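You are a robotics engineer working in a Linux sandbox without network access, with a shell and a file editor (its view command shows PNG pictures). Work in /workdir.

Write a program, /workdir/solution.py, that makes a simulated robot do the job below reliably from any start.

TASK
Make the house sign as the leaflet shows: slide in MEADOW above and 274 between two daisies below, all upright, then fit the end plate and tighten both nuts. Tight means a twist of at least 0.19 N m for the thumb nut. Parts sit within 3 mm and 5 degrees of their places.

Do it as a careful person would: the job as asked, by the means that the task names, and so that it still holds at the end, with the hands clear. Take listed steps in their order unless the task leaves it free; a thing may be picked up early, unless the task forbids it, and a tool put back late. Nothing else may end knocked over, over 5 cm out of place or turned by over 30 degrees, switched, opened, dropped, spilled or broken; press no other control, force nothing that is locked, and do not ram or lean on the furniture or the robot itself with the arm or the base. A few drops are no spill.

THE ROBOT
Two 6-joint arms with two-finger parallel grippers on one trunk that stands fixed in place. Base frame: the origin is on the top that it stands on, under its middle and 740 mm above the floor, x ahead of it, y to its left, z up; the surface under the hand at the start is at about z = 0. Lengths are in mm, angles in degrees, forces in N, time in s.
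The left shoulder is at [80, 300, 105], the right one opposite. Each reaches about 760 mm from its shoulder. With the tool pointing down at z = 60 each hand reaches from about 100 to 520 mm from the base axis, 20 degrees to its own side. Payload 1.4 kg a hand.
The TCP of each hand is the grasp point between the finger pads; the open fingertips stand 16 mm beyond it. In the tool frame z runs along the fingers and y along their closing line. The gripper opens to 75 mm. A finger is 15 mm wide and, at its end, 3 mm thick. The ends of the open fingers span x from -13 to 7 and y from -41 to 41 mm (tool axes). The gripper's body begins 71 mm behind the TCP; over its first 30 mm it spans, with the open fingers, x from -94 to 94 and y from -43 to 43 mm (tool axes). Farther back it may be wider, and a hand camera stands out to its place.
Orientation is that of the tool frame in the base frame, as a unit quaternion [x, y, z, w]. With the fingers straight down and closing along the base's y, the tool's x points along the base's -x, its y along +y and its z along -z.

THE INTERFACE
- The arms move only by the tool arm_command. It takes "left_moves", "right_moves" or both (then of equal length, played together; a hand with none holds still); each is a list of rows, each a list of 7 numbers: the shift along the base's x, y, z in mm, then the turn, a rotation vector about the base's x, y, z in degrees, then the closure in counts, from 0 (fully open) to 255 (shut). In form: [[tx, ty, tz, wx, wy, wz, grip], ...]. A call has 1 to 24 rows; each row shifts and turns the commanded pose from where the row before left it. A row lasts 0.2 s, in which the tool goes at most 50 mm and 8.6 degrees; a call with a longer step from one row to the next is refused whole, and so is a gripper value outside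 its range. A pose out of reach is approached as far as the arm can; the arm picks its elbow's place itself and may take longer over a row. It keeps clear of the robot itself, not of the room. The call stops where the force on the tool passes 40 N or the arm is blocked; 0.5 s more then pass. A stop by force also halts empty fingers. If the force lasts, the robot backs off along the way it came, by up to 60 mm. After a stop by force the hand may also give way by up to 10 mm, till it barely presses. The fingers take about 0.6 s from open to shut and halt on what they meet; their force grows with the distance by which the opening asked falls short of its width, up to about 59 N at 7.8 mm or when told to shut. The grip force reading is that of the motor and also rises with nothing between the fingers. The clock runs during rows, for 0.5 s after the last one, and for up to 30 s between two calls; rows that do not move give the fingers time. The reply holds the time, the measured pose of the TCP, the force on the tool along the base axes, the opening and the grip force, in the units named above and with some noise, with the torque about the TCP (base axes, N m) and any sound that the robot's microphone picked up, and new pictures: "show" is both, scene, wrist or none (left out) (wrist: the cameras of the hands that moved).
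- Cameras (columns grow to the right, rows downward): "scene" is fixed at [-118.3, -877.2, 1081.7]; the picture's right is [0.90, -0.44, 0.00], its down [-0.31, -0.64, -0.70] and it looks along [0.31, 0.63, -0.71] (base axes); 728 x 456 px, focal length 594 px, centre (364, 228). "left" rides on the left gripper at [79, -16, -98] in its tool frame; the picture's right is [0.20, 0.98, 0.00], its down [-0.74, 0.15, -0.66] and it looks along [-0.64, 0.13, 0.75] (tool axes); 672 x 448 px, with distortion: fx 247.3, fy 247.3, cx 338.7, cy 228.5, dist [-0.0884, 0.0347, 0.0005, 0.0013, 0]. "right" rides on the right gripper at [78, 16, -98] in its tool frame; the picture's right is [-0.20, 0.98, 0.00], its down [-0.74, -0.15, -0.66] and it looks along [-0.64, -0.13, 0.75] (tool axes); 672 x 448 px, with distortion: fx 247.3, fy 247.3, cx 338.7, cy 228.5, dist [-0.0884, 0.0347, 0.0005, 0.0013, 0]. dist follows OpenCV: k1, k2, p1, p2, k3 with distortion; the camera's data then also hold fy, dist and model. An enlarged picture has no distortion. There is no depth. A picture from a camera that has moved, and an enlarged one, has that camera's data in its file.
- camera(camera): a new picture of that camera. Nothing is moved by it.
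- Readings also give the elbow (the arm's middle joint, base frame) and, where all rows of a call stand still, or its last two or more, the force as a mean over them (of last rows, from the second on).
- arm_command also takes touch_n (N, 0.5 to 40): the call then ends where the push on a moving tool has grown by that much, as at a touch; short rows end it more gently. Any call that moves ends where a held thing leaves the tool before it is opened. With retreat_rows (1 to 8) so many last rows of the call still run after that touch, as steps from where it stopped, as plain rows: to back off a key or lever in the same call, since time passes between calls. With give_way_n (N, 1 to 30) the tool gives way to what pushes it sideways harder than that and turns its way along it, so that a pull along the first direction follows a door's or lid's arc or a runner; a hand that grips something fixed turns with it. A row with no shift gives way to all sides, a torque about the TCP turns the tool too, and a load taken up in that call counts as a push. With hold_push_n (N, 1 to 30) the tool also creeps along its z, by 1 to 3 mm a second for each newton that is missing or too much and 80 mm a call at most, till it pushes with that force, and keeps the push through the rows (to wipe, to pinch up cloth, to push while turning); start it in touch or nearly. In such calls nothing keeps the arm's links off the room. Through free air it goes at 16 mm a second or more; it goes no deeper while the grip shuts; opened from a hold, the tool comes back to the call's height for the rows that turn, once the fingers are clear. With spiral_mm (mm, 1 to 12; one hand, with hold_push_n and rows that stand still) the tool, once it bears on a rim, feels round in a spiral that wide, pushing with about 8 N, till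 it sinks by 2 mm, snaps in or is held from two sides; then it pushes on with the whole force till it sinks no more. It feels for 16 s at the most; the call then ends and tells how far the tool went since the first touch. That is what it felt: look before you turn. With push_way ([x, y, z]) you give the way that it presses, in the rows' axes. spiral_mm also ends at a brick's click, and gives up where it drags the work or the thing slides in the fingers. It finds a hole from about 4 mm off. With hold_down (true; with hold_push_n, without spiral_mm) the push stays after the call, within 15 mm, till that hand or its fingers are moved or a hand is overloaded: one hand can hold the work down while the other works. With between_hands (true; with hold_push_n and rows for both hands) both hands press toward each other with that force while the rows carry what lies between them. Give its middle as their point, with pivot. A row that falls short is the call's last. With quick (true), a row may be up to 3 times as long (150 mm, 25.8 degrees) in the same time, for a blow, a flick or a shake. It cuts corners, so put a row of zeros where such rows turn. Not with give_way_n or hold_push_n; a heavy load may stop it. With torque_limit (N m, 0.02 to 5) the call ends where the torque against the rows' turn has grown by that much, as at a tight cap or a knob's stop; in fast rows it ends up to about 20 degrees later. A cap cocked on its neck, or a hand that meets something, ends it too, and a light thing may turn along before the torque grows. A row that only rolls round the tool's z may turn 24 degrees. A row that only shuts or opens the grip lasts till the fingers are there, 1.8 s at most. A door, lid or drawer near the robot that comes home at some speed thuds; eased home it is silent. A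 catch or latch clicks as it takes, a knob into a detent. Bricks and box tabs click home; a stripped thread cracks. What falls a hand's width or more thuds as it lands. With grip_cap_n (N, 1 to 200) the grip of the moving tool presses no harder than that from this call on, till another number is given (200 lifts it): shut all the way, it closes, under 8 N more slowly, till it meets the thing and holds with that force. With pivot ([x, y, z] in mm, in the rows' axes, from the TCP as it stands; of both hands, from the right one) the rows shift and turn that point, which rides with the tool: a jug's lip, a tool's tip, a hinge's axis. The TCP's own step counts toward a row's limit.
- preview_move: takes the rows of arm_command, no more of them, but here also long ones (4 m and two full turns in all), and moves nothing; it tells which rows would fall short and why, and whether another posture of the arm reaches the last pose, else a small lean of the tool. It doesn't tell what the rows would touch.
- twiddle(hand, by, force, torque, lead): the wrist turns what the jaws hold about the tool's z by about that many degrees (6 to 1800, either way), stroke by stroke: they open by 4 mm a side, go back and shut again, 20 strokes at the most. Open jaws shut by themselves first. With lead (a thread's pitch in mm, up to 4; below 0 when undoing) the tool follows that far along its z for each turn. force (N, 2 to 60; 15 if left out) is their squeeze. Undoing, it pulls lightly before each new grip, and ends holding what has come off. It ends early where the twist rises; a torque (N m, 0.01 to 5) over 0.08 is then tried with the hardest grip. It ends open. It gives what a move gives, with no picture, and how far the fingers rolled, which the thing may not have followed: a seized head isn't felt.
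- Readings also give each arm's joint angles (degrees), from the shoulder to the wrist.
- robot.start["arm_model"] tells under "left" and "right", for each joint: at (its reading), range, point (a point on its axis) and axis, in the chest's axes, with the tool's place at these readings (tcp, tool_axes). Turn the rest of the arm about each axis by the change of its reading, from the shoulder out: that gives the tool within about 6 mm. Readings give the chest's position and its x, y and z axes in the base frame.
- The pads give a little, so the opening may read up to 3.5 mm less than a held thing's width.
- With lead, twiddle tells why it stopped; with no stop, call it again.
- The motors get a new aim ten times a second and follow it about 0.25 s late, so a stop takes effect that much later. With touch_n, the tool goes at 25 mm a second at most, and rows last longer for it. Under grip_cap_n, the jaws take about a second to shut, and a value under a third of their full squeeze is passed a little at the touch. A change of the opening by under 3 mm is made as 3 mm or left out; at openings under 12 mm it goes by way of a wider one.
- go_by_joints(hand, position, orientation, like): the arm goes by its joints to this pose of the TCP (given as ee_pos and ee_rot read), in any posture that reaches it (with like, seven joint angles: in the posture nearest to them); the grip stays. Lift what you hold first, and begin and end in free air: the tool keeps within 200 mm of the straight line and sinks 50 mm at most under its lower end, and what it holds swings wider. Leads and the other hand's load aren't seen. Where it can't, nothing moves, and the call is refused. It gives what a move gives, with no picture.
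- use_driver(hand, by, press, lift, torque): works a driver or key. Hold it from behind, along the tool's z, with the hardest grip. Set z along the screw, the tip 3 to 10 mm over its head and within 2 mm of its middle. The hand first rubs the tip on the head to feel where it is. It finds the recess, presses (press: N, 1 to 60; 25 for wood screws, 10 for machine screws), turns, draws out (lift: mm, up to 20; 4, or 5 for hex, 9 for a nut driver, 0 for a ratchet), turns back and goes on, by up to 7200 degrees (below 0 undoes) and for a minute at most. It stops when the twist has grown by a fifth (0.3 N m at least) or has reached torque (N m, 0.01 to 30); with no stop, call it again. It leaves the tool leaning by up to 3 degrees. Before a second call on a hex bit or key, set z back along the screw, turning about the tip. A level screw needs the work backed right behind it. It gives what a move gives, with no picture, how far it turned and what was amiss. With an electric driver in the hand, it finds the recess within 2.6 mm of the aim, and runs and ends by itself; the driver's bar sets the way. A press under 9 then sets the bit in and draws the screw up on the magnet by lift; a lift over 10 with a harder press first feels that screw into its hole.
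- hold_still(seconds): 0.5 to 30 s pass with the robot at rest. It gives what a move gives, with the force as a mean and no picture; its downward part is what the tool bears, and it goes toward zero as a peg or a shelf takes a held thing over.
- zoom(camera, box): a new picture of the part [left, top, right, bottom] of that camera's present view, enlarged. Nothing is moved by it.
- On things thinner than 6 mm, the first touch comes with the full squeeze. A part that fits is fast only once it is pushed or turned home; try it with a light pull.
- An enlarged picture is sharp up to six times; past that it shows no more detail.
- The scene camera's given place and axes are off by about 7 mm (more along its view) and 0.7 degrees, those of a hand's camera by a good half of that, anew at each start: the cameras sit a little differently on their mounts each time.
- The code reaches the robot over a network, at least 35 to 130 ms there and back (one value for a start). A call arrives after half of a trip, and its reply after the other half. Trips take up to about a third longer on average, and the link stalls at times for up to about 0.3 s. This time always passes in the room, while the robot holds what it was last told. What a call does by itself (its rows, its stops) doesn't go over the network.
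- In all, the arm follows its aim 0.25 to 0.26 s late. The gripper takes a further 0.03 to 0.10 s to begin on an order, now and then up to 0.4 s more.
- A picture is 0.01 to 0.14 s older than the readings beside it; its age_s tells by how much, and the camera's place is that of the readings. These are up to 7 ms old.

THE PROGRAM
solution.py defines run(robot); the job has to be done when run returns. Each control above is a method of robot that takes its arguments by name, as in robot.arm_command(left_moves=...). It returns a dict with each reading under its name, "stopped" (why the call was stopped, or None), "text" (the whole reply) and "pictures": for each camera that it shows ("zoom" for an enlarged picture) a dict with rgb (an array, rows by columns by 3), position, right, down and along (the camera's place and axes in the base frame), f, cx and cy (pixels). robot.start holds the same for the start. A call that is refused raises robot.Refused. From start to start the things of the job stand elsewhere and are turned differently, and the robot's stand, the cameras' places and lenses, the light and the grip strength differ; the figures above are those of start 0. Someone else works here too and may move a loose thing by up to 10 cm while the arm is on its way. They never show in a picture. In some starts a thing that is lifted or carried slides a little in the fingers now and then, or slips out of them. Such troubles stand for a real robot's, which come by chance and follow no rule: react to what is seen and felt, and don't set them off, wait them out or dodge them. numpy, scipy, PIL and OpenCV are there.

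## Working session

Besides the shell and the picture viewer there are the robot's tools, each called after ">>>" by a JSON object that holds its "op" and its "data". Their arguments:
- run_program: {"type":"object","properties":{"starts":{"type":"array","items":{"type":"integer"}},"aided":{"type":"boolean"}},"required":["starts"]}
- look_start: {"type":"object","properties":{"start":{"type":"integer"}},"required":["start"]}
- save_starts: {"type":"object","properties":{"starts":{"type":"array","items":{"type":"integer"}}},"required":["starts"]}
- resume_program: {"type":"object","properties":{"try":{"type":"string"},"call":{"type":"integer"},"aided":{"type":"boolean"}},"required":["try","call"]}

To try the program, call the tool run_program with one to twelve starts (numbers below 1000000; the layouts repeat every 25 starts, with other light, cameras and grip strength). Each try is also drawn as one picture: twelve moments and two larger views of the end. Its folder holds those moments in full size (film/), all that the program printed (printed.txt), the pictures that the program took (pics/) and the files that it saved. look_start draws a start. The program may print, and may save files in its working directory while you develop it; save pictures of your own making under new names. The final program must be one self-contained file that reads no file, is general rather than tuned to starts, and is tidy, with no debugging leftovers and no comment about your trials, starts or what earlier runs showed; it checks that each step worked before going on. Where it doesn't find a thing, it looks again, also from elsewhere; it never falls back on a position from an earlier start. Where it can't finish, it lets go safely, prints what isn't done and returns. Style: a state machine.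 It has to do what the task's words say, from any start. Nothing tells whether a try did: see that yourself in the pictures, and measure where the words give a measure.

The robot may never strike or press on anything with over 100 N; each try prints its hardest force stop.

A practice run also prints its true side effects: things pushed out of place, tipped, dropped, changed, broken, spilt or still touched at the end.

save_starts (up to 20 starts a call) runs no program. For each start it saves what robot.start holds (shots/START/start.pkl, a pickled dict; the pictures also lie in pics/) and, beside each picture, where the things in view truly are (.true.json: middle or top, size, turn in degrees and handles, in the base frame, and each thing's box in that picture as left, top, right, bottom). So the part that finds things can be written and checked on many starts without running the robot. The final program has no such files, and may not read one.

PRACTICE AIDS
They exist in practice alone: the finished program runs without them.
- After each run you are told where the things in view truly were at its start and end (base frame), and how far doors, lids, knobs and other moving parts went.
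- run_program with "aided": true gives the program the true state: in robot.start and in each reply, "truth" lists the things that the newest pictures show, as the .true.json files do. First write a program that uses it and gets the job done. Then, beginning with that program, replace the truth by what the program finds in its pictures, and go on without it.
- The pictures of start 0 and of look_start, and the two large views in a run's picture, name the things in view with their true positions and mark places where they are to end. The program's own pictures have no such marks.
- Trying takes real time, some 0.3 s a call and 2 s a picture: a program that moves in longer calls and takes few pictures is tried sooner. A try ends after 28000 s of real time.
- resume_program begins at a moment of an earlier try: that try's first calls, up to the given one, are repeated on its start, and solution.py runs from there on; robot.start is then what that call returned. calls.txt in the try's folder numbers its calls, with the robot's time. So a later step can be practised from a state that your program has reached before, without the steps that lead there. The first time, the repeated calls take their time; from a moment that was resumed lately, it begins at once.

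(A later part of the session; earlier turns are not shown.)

```bash
cd /workdir && ls && ls runs | tail -12 && wc -l src/*.py && sort -n tmp/mem.txt | tail -3; ps aux | grep -v grep | grep -i "mem.txt\|while" | head
```

```text
build.py
dev
pics
runs
shots
solution.py
src
start0
tmp
014_start13
015_start18
016_start18
017_start18
018_start18
019_start18
020_start18
021_start18
022_start0
022_start18
022_start2
022_start5
  101 src/a_math.py
  232 src/b_arm.py
  162 src/c_shapes.py
  167 src/d_view.py
  257 src/e_find.py
  320 src/f_world.py
  230 src/g_plan.py
  172 src/h_work.py
  363 src/i_job.py
 2004 total
3565
3614
3725
```

```bash
cd /workdir && cat src/a_math.py src/b_arm.py
```

```text
"""Assemble the house sign: MEADOW above, daisy-2-7-4-daisy below, end plate, two thumb nuts.

Lengths are in mm and angles in degrees; poses are 4x4 matrices. A thing's own frame has its origin
in the middle of its underside and z upward. The job runs as a state machine (class Job).
"""
import collections
import contextlib
import copy
import itertools

import cv2
import numpy as np
from scipy.spatial.transform import Rotation

X, Y, Z = np.eye(3)


class Setback(Exception):
    """A step did not work; the state machine recovers and tries again."""


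class Blocked(Setback):
    """A pose is of no use: the arm can't get there, or its camera can't see from there."""


# ---------------------------------------------------------------- poses

def turn(axis, degrees):
    """Rotation about the x (0), y (1) or z (2) axis; takes arrays of angles."""
    angle = np.radians(degrees)
    T = np.tile(np.eye(4), np.shape(angle) + (1, 1))
    i, j = (axis + 1) % 3, (axis + 2) % 3
    T[..., i, i] = T[..., j, j] = np.cos(angle)
    T[..., j, i] = np.sin(angle)
    T[..., i, j] = -np.sin(angle)
    return T


def shift(x=0.0, y=0.0, z=0.0):
    offset = np.stack(np.broadcast_arrays(x, y, z), -1)
    T = np.tile(np.eye(4), offset.shape[:-1] + (1, 1))
    T[..., :3, 3] = offset
    return T


def pose(R, position):
    T = np.eye(4)
    T[:3, :3], T[:3, 3] = R, position
    return T


def flat(x, y, yaw, z=0.0):
    return shift(x, y, z) @ turn(2, yaw)


def inv(T):
    return np.linalg.inv(T)


def apply(T, points):
    """Transform points (n, 3) by a pose or by a stack of poses."""
    points = np.asarray(points, float)
    origin = T[..., :3, 3] if T.ndim == 2 else T[..., None, :3, 3]
    return points @ np.swapaxes(T[..., :3, :3], -1, -2) + origin


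def twist(x):
    return pose(Rotation.from_rotvec(x[3:], degrees=True).as_matrix(), x[:3])


def untwist(T):
    return np.r_[T[:3, 3], Rotation.from_matrix(T[:3, :3]).as_rotvec(degrees=True)]


def yaw_of(T):
    return np.degrees(np.arctan2(T[..., 1, 0], T[..., 0, 0]))


def tilt_of(T):
    return np.degrees(np.arccos(np.clip(T[..., 2, 2], -1, 1)))


def levelled(T):
    return flat(T[0, 3], T[1, 3], yaw_of(T), T[2, 3])


def wrap(degrees, period=360):
    return (degrees + period / 2) % period - period / 2


def length(v):
    return np.linalg.norm(v, axis=-1)


def apart(A, B):
    """Distance in plan between two poses."""
    return length(A[..., :2, 3] - B[..., :2, 3])


def grid(*axes):
    return np.array(list(itertools.product(*axes)), float)


# ---------------------------------------------------------------- arms

# Joints: azimuth, shoulder, elbow, wrist pitch, wrist yaw, roll.
JOINT_AXES = (2, 1, 1, 1, 0, 2)
JOINT_OFFSETS = ((20, 0, 0), (0, 0, 264), (-60, 0, 245), (0, 0, 74.1), (0, 0, 0))
TCP_OFFSET = np.array([44, 0, 166.2])
JOINT_LOW = np.array([-125, -80, 26, -86, -80, -116.0])
JOINT_HIGH = np.array([125, 112, 172, 86.5, 80, 116.0])
JOINT_MIDDLE = np.array([0, 25, 80, 70, 0, 0.0])
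LINK_MASSES = ((1, (0, 0, 132), 1.4), (2, (-55, 0, 125), 1.0), (3, (0, 0, 50), 0.45),
               (4, (0, 0, 10), 0.4), (5, (10, 0, 70), 0.8))
FRICTION = np.array([0.17, 0.35, 0.42, 0.27, 0.2, 0.2])
OPEN, TIP = 75.0, 16.0


class Arm:
    """One arm: its kinematics, what is learnt about its errors, and its moves.

    Joint vectors q are always as the motors read them. `error` holds, for each joint, a zero
    offset, a gain and a flex under gravity, and then small twists of the tool and of the foot.
    """

    ERROR_MEAN = np.r_[[0] * 6, [0] * 6, 0, 0, 0, 1.0, 0.3, 0.3, [0] * 6, 0, 0, 0, 0, -0.7, 0]
    ERROR_SPREAD = np.r_[0.6, 1.2, 1.5, 2.5, 2, 2.5, 0.4, 1.2, 1, 1.5, 1.5, 0.3, 0.01, 0.3, 0.5, 1, 1, 0.5,
                         1.2, 1.2, 1.2, 0.3, 0.3, 0.3, 12, 3, 2, 0.3, 0.5, 0.01]

    def __init__(self, robot, name):
        self.robot, self.name = robot, name
        model = robot.start["arm_model"][name]
        self.side = 1 if name == "left" else -1
        self.axis_sign = np.sign(model["axis"][0][2])
        self.base = np.round(np.add(robot.start["chest position"], [*model["point"][0][:2], 0]))
        self.error = self.ERROR_MEAN.copy()
        self.mount = nominal_mount(self.side)
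        self.drag = np.c_[np.zeros(6), FRICTION, np.zeros((6, 2))]
        self.drag_cov = np.tile(np.diag([0.35, 0.09, 0.08, 0.02]) ** 2, (6, 1, 1))
        self.closure = 0
        self.read(robot.start)
        self.command, self.in_step = self.chain(self.q)[-1], False

    # -- kinematics

    def chain(self, q):
        """Poses of the six links and of the TCP."""
        links = [shift(*self.base) @ turn(2, q[..., 0])]
        for j, offset in enumerate(JOINT_OFFSETS, 1):
            links.append(links[-1] @ shift(*offset) @ turn(JOINT_AXES[j], q[..., j]))
        return links + [links[-1] @ shift(*TCP_OFFSET)]

    def angles(self, T):
        """Joint angles of the ideal arm for TCP poses; NaN where they are out of reach."""
        wrist = T[..., :3, 3] - T[..., :3, :3] @ TCP_OFFSET - self.base
        azimuth = np.degrees(np.arctan2(wrist[..., 1], wrist[..., 0]))
        local = turn(2, -azimuth) @ T
        yaw = -np.degrees(np.arcsin(np.clip(local[..., 1, 2], -1, 1)))
        pitch = np.arctan2(local[..., 0, 2], local[..., 2, 2])
        out = length(wrist[..., :2]) - JOINT_OFFSETS[0][0] - JOINT_OFFSETS[3][2] * np.sin(pitch)
        up = wrist[..., 2] - JOINT_OFFSETS[3][2] * np.cos(pitch)
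        upper, fore = length(np.array(JOINT_OFFSETS[1:3]))
        cosine = (out ** 2 + up ** 2 - upper ** 2 - fore ** 2) / (2 * upper * fore)
        bend = np.arccos(np.where(np.abs(cosine) <= 1, cosine, np.nan))
        shoulder = np.degrees(np.arctan2(out, up) - np.arctan2(fore * np.sin(bend), upper + fore * cosine))
        elbow = np.degrees(bend + np.arctan2(-JOINT_OFFSETS[2][0], JOINT_OFFSETS[2][2]))
        pitch = np.degrees(pitch)
        roll = yaw_of(turn(0, -yaw) @ turn(1, -pitch) @ local)
        return np.stack([azimuth, shoulder, elbow, wrap(pitch - shoulder - elbow), yaw, roll], -1)

    def gravity(self, q):
        """Torque of gravity on each joint, N m."""
        links, torque = self.chain(q), np.zeros(np.shape(q))
        for link, centre, mass in LINK_MASSES:
            point = links[link][..., :3, :3] @ centre + links[link][..., :3, 3]
            for j in range(1, link + 1):
                axis, lever = links[j][..., :3, JOINT_AXES[j]], point - links[j][..., :3, 3]
                torque[..., j] += (axis[..., 1] * lever[..., 0] - axis[..., 0] * lever[..., 1]) * mass * 9.81e-3
        return torque

    def error_terms(self, q):
        return np.stack([np.ones(np.shape(q)), np.radians(q - JOINT_MIDDLE), self.gravity(q)], -2)

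    def deviation(self, q):
        return (self.error_terms(q) * self.error[:18].reshape(3, 6)).sum(-2)

    def footing(self):
        return shift(*self.base) @ twist(self.error[24:]) @ shift(*-self.base)

    def tool(self, q=None):
        """True pose of the TCP."""
        q = self.q if q is None else q
        return self.footing() @ self.chain(q + self.deviation(q))[-1] @ twist(self.error[18:24])

    def solve(self, T):
        """Joint readings at which the TCP truly has the pose T; NaN beyond the joints' limits."""
        ideal = self.angles(inv(self.footing()) @ T @ inv(twist(self.error[18:24])))
        q = ideal - self.deviation(ideal - self.deviation(ideal))
        return np.where(((q >= JOINT_LOW) & (q <= JOINT_HIGH)).all(-1, keepdims=True), q, np.nan)

    # -- readings

    def read(self, reply):
        """Take the joint angles from a reply, refined by the finer reading of the TCP's place."""
        r, s = reply[self.name + "_joint angles"], self.axis_sign
        q = np.array([s * r[0], r[1], r[3], r[4], s * (r[5] - 90), s * r[6]])
        places = self.chain(q + np.r_[np.zeros((1, 6)), 0.01 * np.eye(6)])[-1][:, :3, 3]
        J = (places[1:] - places[0]).T / 0.01
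        self.q = q + J.T @ np.linalg.solve(J @ J.T + 3 * np.eye(3), reply[self.name + "_ee_pos"] - places[0])
        self.gap = reply[self.name + "_finger_gap"]
        self.reply = reply

    # -- joint friction: how far the command has to lead a joint

    def drag_terms(self, q, heading):
        torque = self.gravity(q)
        return np.stack([np.ones(np.shape(q)), heading, torque, heading * np.abs(torque)], -1)

    def lead(self, q, heading):
        return (self.drag_terms(q, heading) * self.drag).sum(-1)

    def learn_drag(self, before, heading):
        """Kalman update from a free move that began at `before` and ended along `heading`."""
        travel = self.q - before
        terms, lag = self.drag_terms(self.q, heading), self.angles(self.command) - self.q
        self.drag_cov[:, 0, 0] += 0.025 ** 2 + (0.0012 * length(travel)) ** 2
        self.drag_cov[:, 1, 1] += 0.008 ** 2
        for j in np.flatnonzero(np.abs(heading) == 1):
            surprise = lag[j] - terms[j] @ self.drag[j]
            if travel[j] * heading[j] > 0.04 or surprise * heading[j] > 0:
                spread = self.drag_cov[j] @ terms[j]
                gain = spread / (terms[j] @ spread + 0.14 ** 2)
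                self.drag[j] += gain * np.clip(surprise, -0.6, 0.6)
                self.drag_cov[j] -= np.outer(gain, spread)

    # -- moves

    def rows(self, aims, quick):
        """Rows that lead the commanded pose through joint aims, and the pose each one ends in."""
        rows, ends, T = [], [], self.command
        for a, b in zip([self.angles(T), *aims], aims):
            step = untwist(inv(self.chain(a)[-1]) @ self.chain(b)[-1])
            count = int(max(length(step[:3]) / 46, length(step[3:]) / 8.1) / (3 if quick else 1)) + 1
            for goal in self.chain(np.linspace(a, b, count + 1)[1:])[-1]:
                move = np.round(goal[:3, 3] - T[:3, 3], 1)
                spin = np.round(Rotation.from_matrix(goal[:3, :3] @ T[:3, :3].T).as_rotvec(degrees=True), 1)
                T = pose(Rotation.from_rotvec(spin, degrees=True).as_matrix() @ T[:3, :3], T[:3, 3] + move)
                rows.append([*move.tolist(), *spin.tolist(), self.closure])
                ends.append(T)
        return rows, ends

    def call(self, rows, **options):
        self.read(self.robot.arm_command(**{self.name + "_moves": rows}, **options))
        if self.reply["stopped"] or "short" in self.reply["text"]:
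            self.lose_step()
            raise Blocked(f"the {self.name} arm stopped: {self.reply['stopped'] or 'a move fell short'}")

    def lose_step(self):
        """The commanded pose is no longer known exactly."""
        self.command, self.in_step = self.chain(self.q + self.lead(self.q, np.zeros(6)))[-1], False

    def regain_step(self):
        """In free air, set the commanded pose anew where it is."""
        if not self.in_step:
            position = np.round(self.command[:3, 3], 1)
            orientation = np.round(Rotation.from_matrix(self.command[:3, :3]).as_quat(), 4)
            self.read(self.robot.go_by_joints(hand=self.name, position=position.tolist(),
                                              orientation=orientation.tolist()))
            self.command, self.in_step = pose(Rotation.from_quat(orientation).as_matrix(), position), True

    def follow(self, path, free=True, **options):
        """Move through joint readings, leading each joint by its friction."""
        before = self.q
        steps = np.diff([before, *path], axis=0)
        headings = np.clip(steps * len(path) / 0.15, -1, 1)
        aims = np.clip(path + self.lead(path, headings), JOINT_LOW - 1, JOINT_HIGH + 1)
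        rows, ends = self.rows(aims, options.get("quick"))
        for first in range(0, len(rows), 24):
            self.call(rows[first:first + 24], **options)
            self.command = ends[first:first + 24][-1]
        if free and self.in_step:
            self.learn_drag(before, headings[-1] * (np.abs(headings[len(path) // 2:].mean(0)) == 1))

    def sweep(self, postures):
        """Joint-space path through postures, slowing toward its end."""
        path = [self.q]
        for goal in postures:
            trial = self.chain(np.linspace(path[-1], goal, 21))[-1]
            turns = Rotation.from_matrix(np.swapaxes(trial[:-1, :3, :3], 1, 2) @ trial[1:, :3, :3]).magnitude()
            pace = max(length(np.diff(trial[:, :3, 3], axis=0)).max() / 40, np.degrees(turns.max()) / 7.3)
            path += list(np.linspace(path[-1], goal, int(20 * pace) + 2)[1:])
        return np.array(path[1:-1] + [path[-1] + share * (path[-2] - path[-1]) for share in (0.4, 0.12, 0)])

    def straight(self, goal, pace=12.0):
        """Joint readings along a straight line of the TCP, at most `pace` mm a row."""
        start = self.tool()
        way = untwist(inv(start) @ goal)
        count = max(int(max(length(way[:3]) / pace, length(way[3:]) / 5)) + 1, 3)
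        path = self.solve(np.array([start @ twist(way * share) for share in np.arange(1, count + 1) / count]))
        if np.isnan(path[-1]).any():
            raise Blocked(f"a pose is beyond the {self.name} arm's reach")
        return path[~np.isnan(path[:, 0])]

    def miss(self, goal):
        """How far the TCP is from a pose: shift along the base's axes and angle."""
        T = self.tool()
        return T[:3, 3] - goal[:3, 3], length(untwist(inv(goal) @ T)[3:])

    def settle(self, goal, within=0.7, tries=5):
        """Go straight to a pose in free air, correcting until the readings agree."""
        for _ in range(tries):
            offset, angle = self.miss(goal)
            if length(offset) < within and angle < 0.5 * within:
                break
            self.follow(self.straight(goal))

    def want_gap(self, gap):
        """The fingers go to this opening with the next rows."""
        self.closure = int(round(np.clip(255 * (1 - gap / OPEN), 0, 255)))

    def set_gap(self, gap, **options):
        self.want_gap(gap)
        self.call([[0, 0, 0, 0, 0, 0, self.closure]], **options)


def nominal_mount(side):
    """Pose of a hand camera (x right, y down, z along the view) in its tool frame."""
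    return shift(78.7, -16.4 * side, -97.8) @ turn(2, 90 - 11.7 * side) @ turn(0, -41.03)


def upright(yaw, lean=0.0):
    """Tool pointing down, its camera toward -x at yaw 0, the fingers leaning away from the camera."""
    return turn(2, yaw) @ turn(1, 180 - np.asarray(lean))
```

```bash
cd /workdir && cat src/c_shapes.py src/d_view.py
```

```text
# ---------------------------------------------------------------- shapes

# In the sign frame's own axes x runs toward its open end and y toward the upper row.
TILE_LENGTH, TILE_THICK, BEVEL, BAND_Y, WAVE_Y = 55.0, 8.0, 0.25, 21.6, -19.5
FLOOR, RAIL_TOP, LIP_TOP, STUD_TOP = 14.4, 17.7, 25.9, 38.0
CHANNEL_END, CHANNEL_Y, BAY_X = 105.2, 33.2, 131.0
STUD_X, STUD_Y, STUD_RADIUS = 131.0, 67.4, 2.9
PLATE_THICK, NUT_RADIUS, NUT_BOSS, NUT_HEIGHT = 8.0, 12.25, 4.0, 13.0
LIPS, RAILS = ((-7.6, 7.6), (58.6, 74.1), (-74.1, -58.6)), ((-5, 5), (61.4, 74.1), (-74.1, -61.4))
NEAR_SIDE, ANY_SIDE, FAR_SIDE = 1, 0, -1


def segment(a, b, outward, step=4.0):
    """Edge samples as rows of point, tangent and outward direction."""
    a, b = np.array(a, float), np.array(b, float)
    count = max(2, int(length(b - a) / step))
    points = a + (np.arange(count)[:, None] + 0.5) / count * (b - a)
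    return np.c_[points, np.tile(np.r_[(b - a) / length(b - a), outward], (count, 1))]


def rectangle(x0, x1, y0, y1, z, step=4.0):
    """Edge samples that run counterclockwise."""
    sides = (((x1, y0 + 1), (x1, y1 - 1), X), ((x1 - 1, y1), (x0 + 1, y1), Y),
             ((x0, y1 - 1), (x0, y0 + 1), -X), ((x0 + 1, y0), (x1 - 1, y0), -Y))
    return np.vstack([segment((*a, z), (*b, z), outward, step) for a, b, outward in sides])


def circle(x, y, z, radius, count):
    spokes = turn(2, np.arange(count) * 360 / count)
    return np.c_[(x, y, z) + radius * spokes[:, :3, 0], spokes[:, :3, 1], spokes[:, :3, 0]]


def box(x0, x1, y0, y1, z0, z1):
    return [(x0, min(y0, y1), z0), (x1, max(y0, y1), z1)]


def corners(extent):
    return grid(*np.transpose(extent))


def hidden(eye, points, boxes):
    """Which points are hidden from the eye by one of the boxes."""
    ray = (eye - points)[:, None] + 1e-9
    a, b = (boxes[:, 0] + 0.15 - points[:, None]) / ray, (boxes[:, 1] - 0.15 - points[:, None]) / ray
    enter, leave = np.minimum(a, b).max(2), np.maximum(a, b).min(2)
    return ((leave > np.maximum(enter, 0)) & (enter < 1)).any(1)


class Shape:
    """Solid boxes, and groups of edges: (samples, the side on which they show, radius of their rounding)."""

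    def __init__(self, boxes, groups):
        self.boxes, self.groups = np.array(boxes, float), groups
        self.half = self.boxes[:, 1, :2].max(0)
        self.samples = np.vstack([group[0] for group in groups])
        self.sides, self.radii = np.repeat([group[1:] for group in groups], [len(group[0]) for group in groups], 0).T

    def edges(self, eye):
        """Edge samples that can be seen from a point of the shape's frame."""
        found, rounded = self.samples.copy(), self.radii > 0
        sight = (eye - found[:, :3]) / length(eye - found[:, :3])[:, None]
        shown = self.sides * (sight * found[:, 6:]).sum(1) >= 0.06 * np.abs(self.sides)
        grazed = np.cross(found[rounded, 3:6], sight[rounded])
        found[rounded, 6:] = grazed / length(grazed)[:, None]
        found[:, :3] += self.radii[:, None] * found[:, 6:]
        found = found[shown]
        return found if len(self.boxes) == 1 else found[~hidden(eye, found[:, :3], self.boxes)]

    def hull(self, margin=0.0):
        """Corners of the main box, widened in plan."""
        return corners(self.boxes[0] + [[-margin, -margin, 0], [margin, margin, 0]])

    def outline(self, eye):
        """The visible edges that have the bare table beyond them."""
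        found = self.edges(eye)
        beyond = found[:, :3] + found[:, 6:]
        ground = eye + (beyond - eye) * (eye[2] / (eye[2] - beyond[:, 2]))[:, None]
        return found[~hidden(eye, ground, self.boxes)]


def tile_shape(width):
    x, y = width / 2, TILE_LENGTH / 2
    face = rectangle(BEVEL - x, x - BEVEL, BEVEL - y, y - BEVEL, TILE_THICK, 1.5)
    band = segment((1 - x, BAND_Y, TILE_THICK), (x - 1, BAND_Y, TILE_THICK), Y, 2)
    return Shape([box(-x, x, -y, y, 0, TILE_THICK)], [(face, ANY_SIDE, 0), (band, ANY_SIDE, 0)])


def plate_shape():
    return Shape([box(-25, 25, -78, 78, 0, PLATE_THICK), box(-7, 7, -22, 22, 0, 20)],
                 [(rectangle(-25, 25, -78, 78, PLATE_THICK, 2.5), ANY_SIDE, 0),
                  (rectangle(-25, 25, -78, 78, 0, 2.5), NEAR_SIDE, 0),
                  *((circle(0, y, PLATE_THICK, 3.75, 12), ANY_SIDE, 0) for y in (-STUD_Y, STUD_Y))])


def nut_shape():
    r = NUT_RADIUS
    return Shape([box(-r, r, -r, r, 0, NUT_HEIGHT)],
                 [(circle(0, 0, NUT_HEIGHT, r, 60), ANY_SIDE, 0), (circle(0, 0, NUT_BOSS, r, 40), NEAR_SIDE, 0),
                  (circle(0, 0, NUT_HEIGHT, 3.3, 20), ANY_SIDE, 0)])


def stud_shape(x, y, foot):
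    """A stud from the height `foot` up to its chamfer."""
    low, high = (x, y, foot + 2), (x, y, STUD_TOP - 2)
    flanks = np.vstack([segment(low, high, X, 0.8), segment(high, low, X, 0.8)])
    return Shape([box(x - 1.7, x + 1.7, y - 1.7, y + 1.7, 0, STUD_TOP - 1.5)],
                 [(flanks, ANY_SIDE, STUD_RADIUS), (circle(x, y, STUD_TOP - 1.2, STUD_RADIUS, 24), FAR_SIDE, 0)])


def frame_shape(closed):
    """The slab with its fixed plate, lips and studs, and with either the low rails or the end plate."""
    boxes = [box(-158.5, 158.5, -78.5, 78.5, 1.5, FLOOR - 1.2), box(-156, -106, -78, 78, 0, LIP_TOP),
             box(-138, -124, -22, 22, 0, 38)]
    groups = [(rectangle(-156, 156, -76, 76, FLOOR - 4), FAR_SIDE, 4), (rectangle(-156, 156, -76, 76, 4, 5), NEAR_SIDE, 4),
              (rectangle(-156, -106, -78, 78, LIP_TOP), ANY_SIDE, 0)]
    for side, lip, rail in zip((0, 1, -1), LIPS, RAILS):
        top = rectangle(-106, CHANNEL_END, *lip, LIP_TOP, 3)
        outermost, end = top[:, 7] * side > 0, top[:, 6] > 0
        boxes += [box(-106, CHANNEL_END, *lip, 0, LIP_TOP), box(CHANNEL_END, 156, *rail, 0, RAIL_TOP - 1)]
        groups += [(top[~outermost & ~(end & closed)], ANY_SIDE, 0), (top[outermost], FAR_SIDE, 0)]
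        if not closed:
            groups += [(rectangle(CHANNEL_END, 156.1, *rail, z, 2.5), shown, 0)
                       for z, shown in ((FLOOR, NEAR_SIDE), (RAIL_TOP - 0.9, FAR_SIDE))]
        if side:
            stud = stud_shape(STUD_X, side * STUD_Y, RAIL_TOP + closed * PLATE_THICK + 2)
            boxes += [*stud.boxes, box(-138, -124, side * 60, side * 75, 0, 31)]
            groups += stud.groups
    if closed:
        plate, place = plate_shape(), np.r_[STUD_X, 0, RAIL_TOP, [0] * 6]
        boxes += list(plate.boxes + place[:3])
        groups += [(samples + place, shown, 0) for samples, shown, _ in plate.groups[:2]]
    return Shape(boxes, groups)


def finger_hull(side, gap):
    """Corners of one finger in the tool frame."""
    sections = ((TIP, -3, 6.5, 3), (0, -13, 7, 5.5), (-20, -28, 7, 12), (-40, -42, 8, 20), (-60, -60, 10, 27))
    return np.array([(x, side * (gap / 2 + y), z) for z, back, front, thick in sections
                     for x in (back, front) for y in (0, thick)], float)


# Painted strokes on each tile: a width, then the points of a line.
GLYPHS = {
    "M": ((1.8, -10, 16, -10, -13), (3.5, -8, 15, -0.5, -11), (1.8, -0.5, -11, 8, 16), (3.5, 9.5, 15, 9.5, -12)),
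    "E": ((4.5, -5.5, 14, -5.5, -11), (2, -11, 15.5, 9, 15.5, 9, 11), (2, -5, 2, 6, 2), (2, -11, -12.5, 10, -12.5, 10, -7)),
    "A": ((2, -12, -13, -9, -13, 0, 16), (4.5, 0.5, 14, 9, -11.5), (2, -6, -3, 5, -3)),
    "D": ((4.5, -6.5, 14, -6.5, -11), (2, -11, 15.5, 3, 15.5), (4, 4, 14, 9, 9, 10.5, 1, 9, -7, 4, -11), (2, -11, -12.5, 3, -12.5)),
    "O": ((4, -7.5, 12, -10.5, 5, -10.5, -2, -7.5, -9), (4, 7.5, 12, 10.5, 5, 10.5, -2, 7.5, -9),
          (2, -7, 13, -3, 15.7, 3, 15.7, 7, 13), (2, -7, -10, -3, -12.7, 3, -12.7, 7, -10)),
    "W": ((3.5, -11, 15, -5, -12), (1.8, -5, -13, 0, 11), (3.5, 0.5, 10, 5.5, -12), (1.8, 5.5, -13, 11.5, 16)),
    "2": ((2, -6.5, 11, -4, 15.5, 2, 15.5), (3.7, 3, 14, 5.3, 10, 3.5, 3, -5.5, -10), (3.5, -6, -12, 7, -12)),
    "7": ((3.5, -6, 14.5, 7, 14.5), (3.2, 7.3, 13, -2.5, -12)),
    "4": ((4.5, 3.5, 14, 3.5, -11), (2, 2, 16, -8.5, -4), (3, -8, -4.5, 8, -4.5)),
    "5": ((3, -5, 14.5, 6, 14.5), (2, -6, 15, -6, 3), (3.7, -2, 3.3, 3, 2.5, 6, -2, 6, -7, 3.5, -11), (2, 3, -12, -1, -13, -7, -11.5)),
    "daisy": ((25, 0, 1.7, 0, 1.7),),
}
WIDTHS = {label: 35.0 if label in "MEADOW" else 42.0 for label in GLYPHS}
SHAPES = {"frame": frame_shape(False), "closed frame": frame_shape(True), "plate": plate_shape(), "nut": nut_shape(),
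          "stud": stud_shape(0, 0, RAIL_TOP + PLATE_THICK + 1),
          **{label: tile_shape(width) for label, width in WIDTHS.items()}}


# ---------------------------------------------------------------- pictures

WARMTH = np.array([0, 1, 0], np.float32)
BRIGHTNESS = np.array([1, 0, 0], np.float32)


class View:
    """One picture with its camera. `colour` holds log brightness, warmth (red over blue) and greenness."""

    def __init__(self, picture, eye):
        rgb = np.asarray(picture["rgb"], np.float32)
        self.focal = np.array([picture["f"], picture.get("fy", picture["f"])])
        self.centre = np.array([picture["cx"], picture["cy"]]) - 0.5
        self.distortion = np.array(picture.get("dist", [0] * 5), float)
        self.size = np.array(rgb.shape[1::-1])
        self.eye = eye
        log = np.log(rgb + 12)
        self.colour = np.dstack([log.mean(2), log[..., 0] - log[..., 2], log[..., 1] - log[..., ::2].mean(2)])
        self.plain = rgb / (1.7 * rgb.mean())
        self.free = np.ones(rgb.shape[:2], np.uint8)
        self.blurs = {}

    @property
    def camera(self):
        return self.eye.camera()

    def scale(self, place):
        """Pixels a mm at a place in the camera's frame."""
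        return self.focal[0] / length(place[:3, 3])

    def blurred(self, pixels):
        step = round(2.5 * np.log(max(pixels, 0.4)))
        if step not in self.blurs:
            self.blurs[step] = cv2.GaussianBlur(self.colour, (0, 0), np.exp(step / 2.5))
        return self.blurs[step]

    def pixels(self, points):
        """Pixels of points given in the camera's frame."""
        depth = np.maximum(points[..., 2], 1e-3)
        x, y = points[..., 0] / depth, points[..., 1] / depth
        r = np.minimum(x * x + y * y, 4)
        k1, k2, p1, p2, k3 = self.distortion
        gain = 1 + r * (k1 + r * (k2 + r * k3))
        return np.stack([x * gain + 2 * p1 * x * y + p2 * (r + 2 * x * x),
                         y * gain + p1 * (r + 2 * y * y) + 2 * p2 * x * y], -1) * self.focal + self.centre

    @staticmethod
    def sample(image, uv, method=cv2.INTER_LINEAR, border=cv2.BORDER_REPLICATE):
        places = np.clip(uv, -10, 4000).astype(np.float32).reshape(uv.shape[0], -1, 2)
        return cv2.remap(image, places, None, method, borderMode=border).reshape(uv.shape[:-1] + image.shape[2:])

    def shows(self, uv):
        return self.sample(self.free, uv, cv2.INTER_NEAREST, cv2.BORDER_CONSTANT) > 0

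    def hide(self, points):
        """Mask the hull of points given in the camera's frame."""
        points = points[points[:, 2] > 5]
        if len(points) > 2:
            hull = cv2.convexHull(np.clip(self.pixels(points), -9000, 9000).astype(np.int32))
            cv2.fillConvexPoly(self.free, hull, 0)

    def without(self, hulls):
        """The same view with some hulls masked, which are given in the base frame."""
        view = copy.copy(self)
        view.free = self.free.copy()
        for points in hulls:
            view.hide(apply(inv(self.camera), points))
        return view

    def plan(self, in_camera, xs, ys):
        """Colours on a grid in the plane z = 0 of a frame (rows along x), and where they are seen."""
        points = in_camera[:3, 3] + xs[:, None, None] * in_camera[:3, 0] + ys[None, :, None] * in_camera[:3, 1]
        uv = self.pixels(points)
        coarse = self.focal[0] * (xs[1] - xs[0]) / max(np.median(length(points)), 50)
        return self.sample(self.blurred(0.4 * coarse), uv), self.shows(uv) & (points[..., 2] > 10)

    def edge_normals(self, in_camera, edges):
        points = apply(in_camera, edges[:, :3])
        uv = self.pixels(points)
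        along, outward = (self.pixels(points + 0.2 * edges[:, k:k + 3] @ in_camera[:3, :3].T) - uv for k in (3, 6))
        normals = along[:, ::-1] * (-1, 1) / (length(along)[:, None] + 1e-9)
        return uv, normals * np.where((outward * normals).sum(1) < 0, -1, 1)[:, None]

    def nearest_edges(self, uv, normals, reach, rising):
        """Offset and strength of the likeliest edge along each normal.

        `rising` names the colour that grows outward; with None any contrast counts."""
        steps = np.arange(-reach - 1.5, reach + 1.6, 0.5)
        across = np.array([-1.5, 0, 1.5])[:, None] * (normals[:, ::-1] * (-1, 1))[:, None, None]
        places = (uv[:, None] + steps[:, None] * normals[:, None])[:, :, None] + across
        profile = self.sample(self.plain if rising is None else self.colour, places).mean(2)
        slope = profile[:, 3:] - profile[:, :-3]
        slope = length(slope) if rising is None else slope @ rising
        seen = self.shows(places[:, :, 1])
        seen, steps = seen[:, 5:] & seen[:, :-5], steps[2:-3] + 0.25
        before, here, after = slope[:, :-2], slope[:, 1:-1], slope[:, 2:]
        merit = np.sqrt(np.maximum(here, 0)) * np.exp(-(steps / reach) ** 2) * ((here >= after) & (here > before) & seen)
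        at = np.arange(len(uv)), merit.argmax(1)
        vertex = 0.25 * (after[at] - before[at]) / np.maximum(2 * here[at] - before[at] - after[at], 1e-6)
        found = merit[at] > 0
        return np.where(found, steps[at[1]] + vertex, 0), np.where(found, here[at], 0)

    def likely_places(self, shape, place, reach):
        """Shifts of a place at which a shape's edges have the most contrast across them, best first."""
        edges = shape.edges(inv(place)[:3, 3])
        edges = edges[self.shows(self.pixels(apply(place, edges[:, :3]))[None])[0]] if len(edges) else edges
        if len(edges) < 15:
            return
        edges, step = edges[::len(edges) // 150 + 1], max(1.5 / self.scale(place), 1.2)
        nudges = grid(*[np.arange(-reach, reach, step)] * 2, range(-4, 5, 2))
        across = self.edge_normals(place, edges)[1] * max(1, 0.6 * step * self.scale(place))
        uv, image = self.pixels(apply(place, edges[:, :3] + nudges[:, None])), cv2.GaussianBlur(self.plain, (0, 0), 1)
        contrast = length(self.sample(image, uv + across) - self.sample(image, uv - across))
        merit = (np.minimum(contrast, 0.08) * self.shows(uv)).mean(1)
        for _ in range(4):
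            best = nudges[merit.argmax()]
            merit[length(nudges - best) < 3] = 0
            yield place @ shift(*best)

    def fit(self, expected, stages, spread, start=None):
        """Pose of a shape in the camera's frame, from its edges.

        Each stage is (edges seen from a point, reach in pixels, rising colour); `spread` tells how far
        the pose may differ from the expected one along and about each of its own axes."""
        T, prior = expected if start is None else start, np.diag(1 / np.square(spread, dtype=float))
        for edges_from, reach, rising in stages:
            edges = edges_from(inv(T)[:3, 3])
            uv, normals = self.edge_normals(T, edges) if len(edges) else (np.zeros((1, 2)) - 9, None)
            seen = self.shows(uv[:, None])[:, 0]
            if seen.sum() < 15:
                return Fit(self.eye, T)
            edges, uv, normals = edges[seen], uv[seen], normals[seen]
            offsets, strength = self.nearest_edges(uv, normals, reach, rising)
            goals = uv + offsets[:, None] * normals
            for scale in np.maximum(reach / np.array([1, 2, 4, 4]), 0.5):
                points = apply(T, edges[:, :3])
                uv = self.pixels(points)
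                errors = ((goals - uv) * normals).sum(1)
                slopes = np.stack([((self.pixels(points + 0.1 * T[:3, k]) - uv) * normals).sum(1) * 10
                                   for k in range(3)], 1)
                J = np.c_[slopes, np.radians(np.cross(edges[:, :3], slopes))]
                weights = np.clip((strength - 0.02) / 0.08, 0, 1) / (2 * scale * (1 + (errors / scale) ** 2)) ** 2
                information = J.T @ (J * weights[:, None])
                pull = J.T @ (weights * errors) - prior @ untwist(inv(expected) @ T)
                T = T @ twist(np.linalg.solve(information + prior, pull))
        good = (np.abs(errors) < 1 + 0.2 * self.focal[0] / T[2, 3]) & (strength > 0.04)
        Fit.latest = edges, errors, good  # dev
        return Fit(self.eye, T, information, good.mean(), good.sum())


class Fit:
    """A measured pose in a camera's frame, with the share and number of edge samples that bear it out."""

    def __init__(self, eye, in_camera, information=None, share=0.0, count=0):
        self.eye, self.in_camera, self.information = eye, in_camera, information
        self.share, self.count, self.label = share, count, None
        self.detail = Fit.latest if count else None  # dev

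    @property
    def pose(self):
        return self.eye.camera() @ self.in_camera

    def named(self, label, sound):
        self.label = label
        return self if sound else None
```

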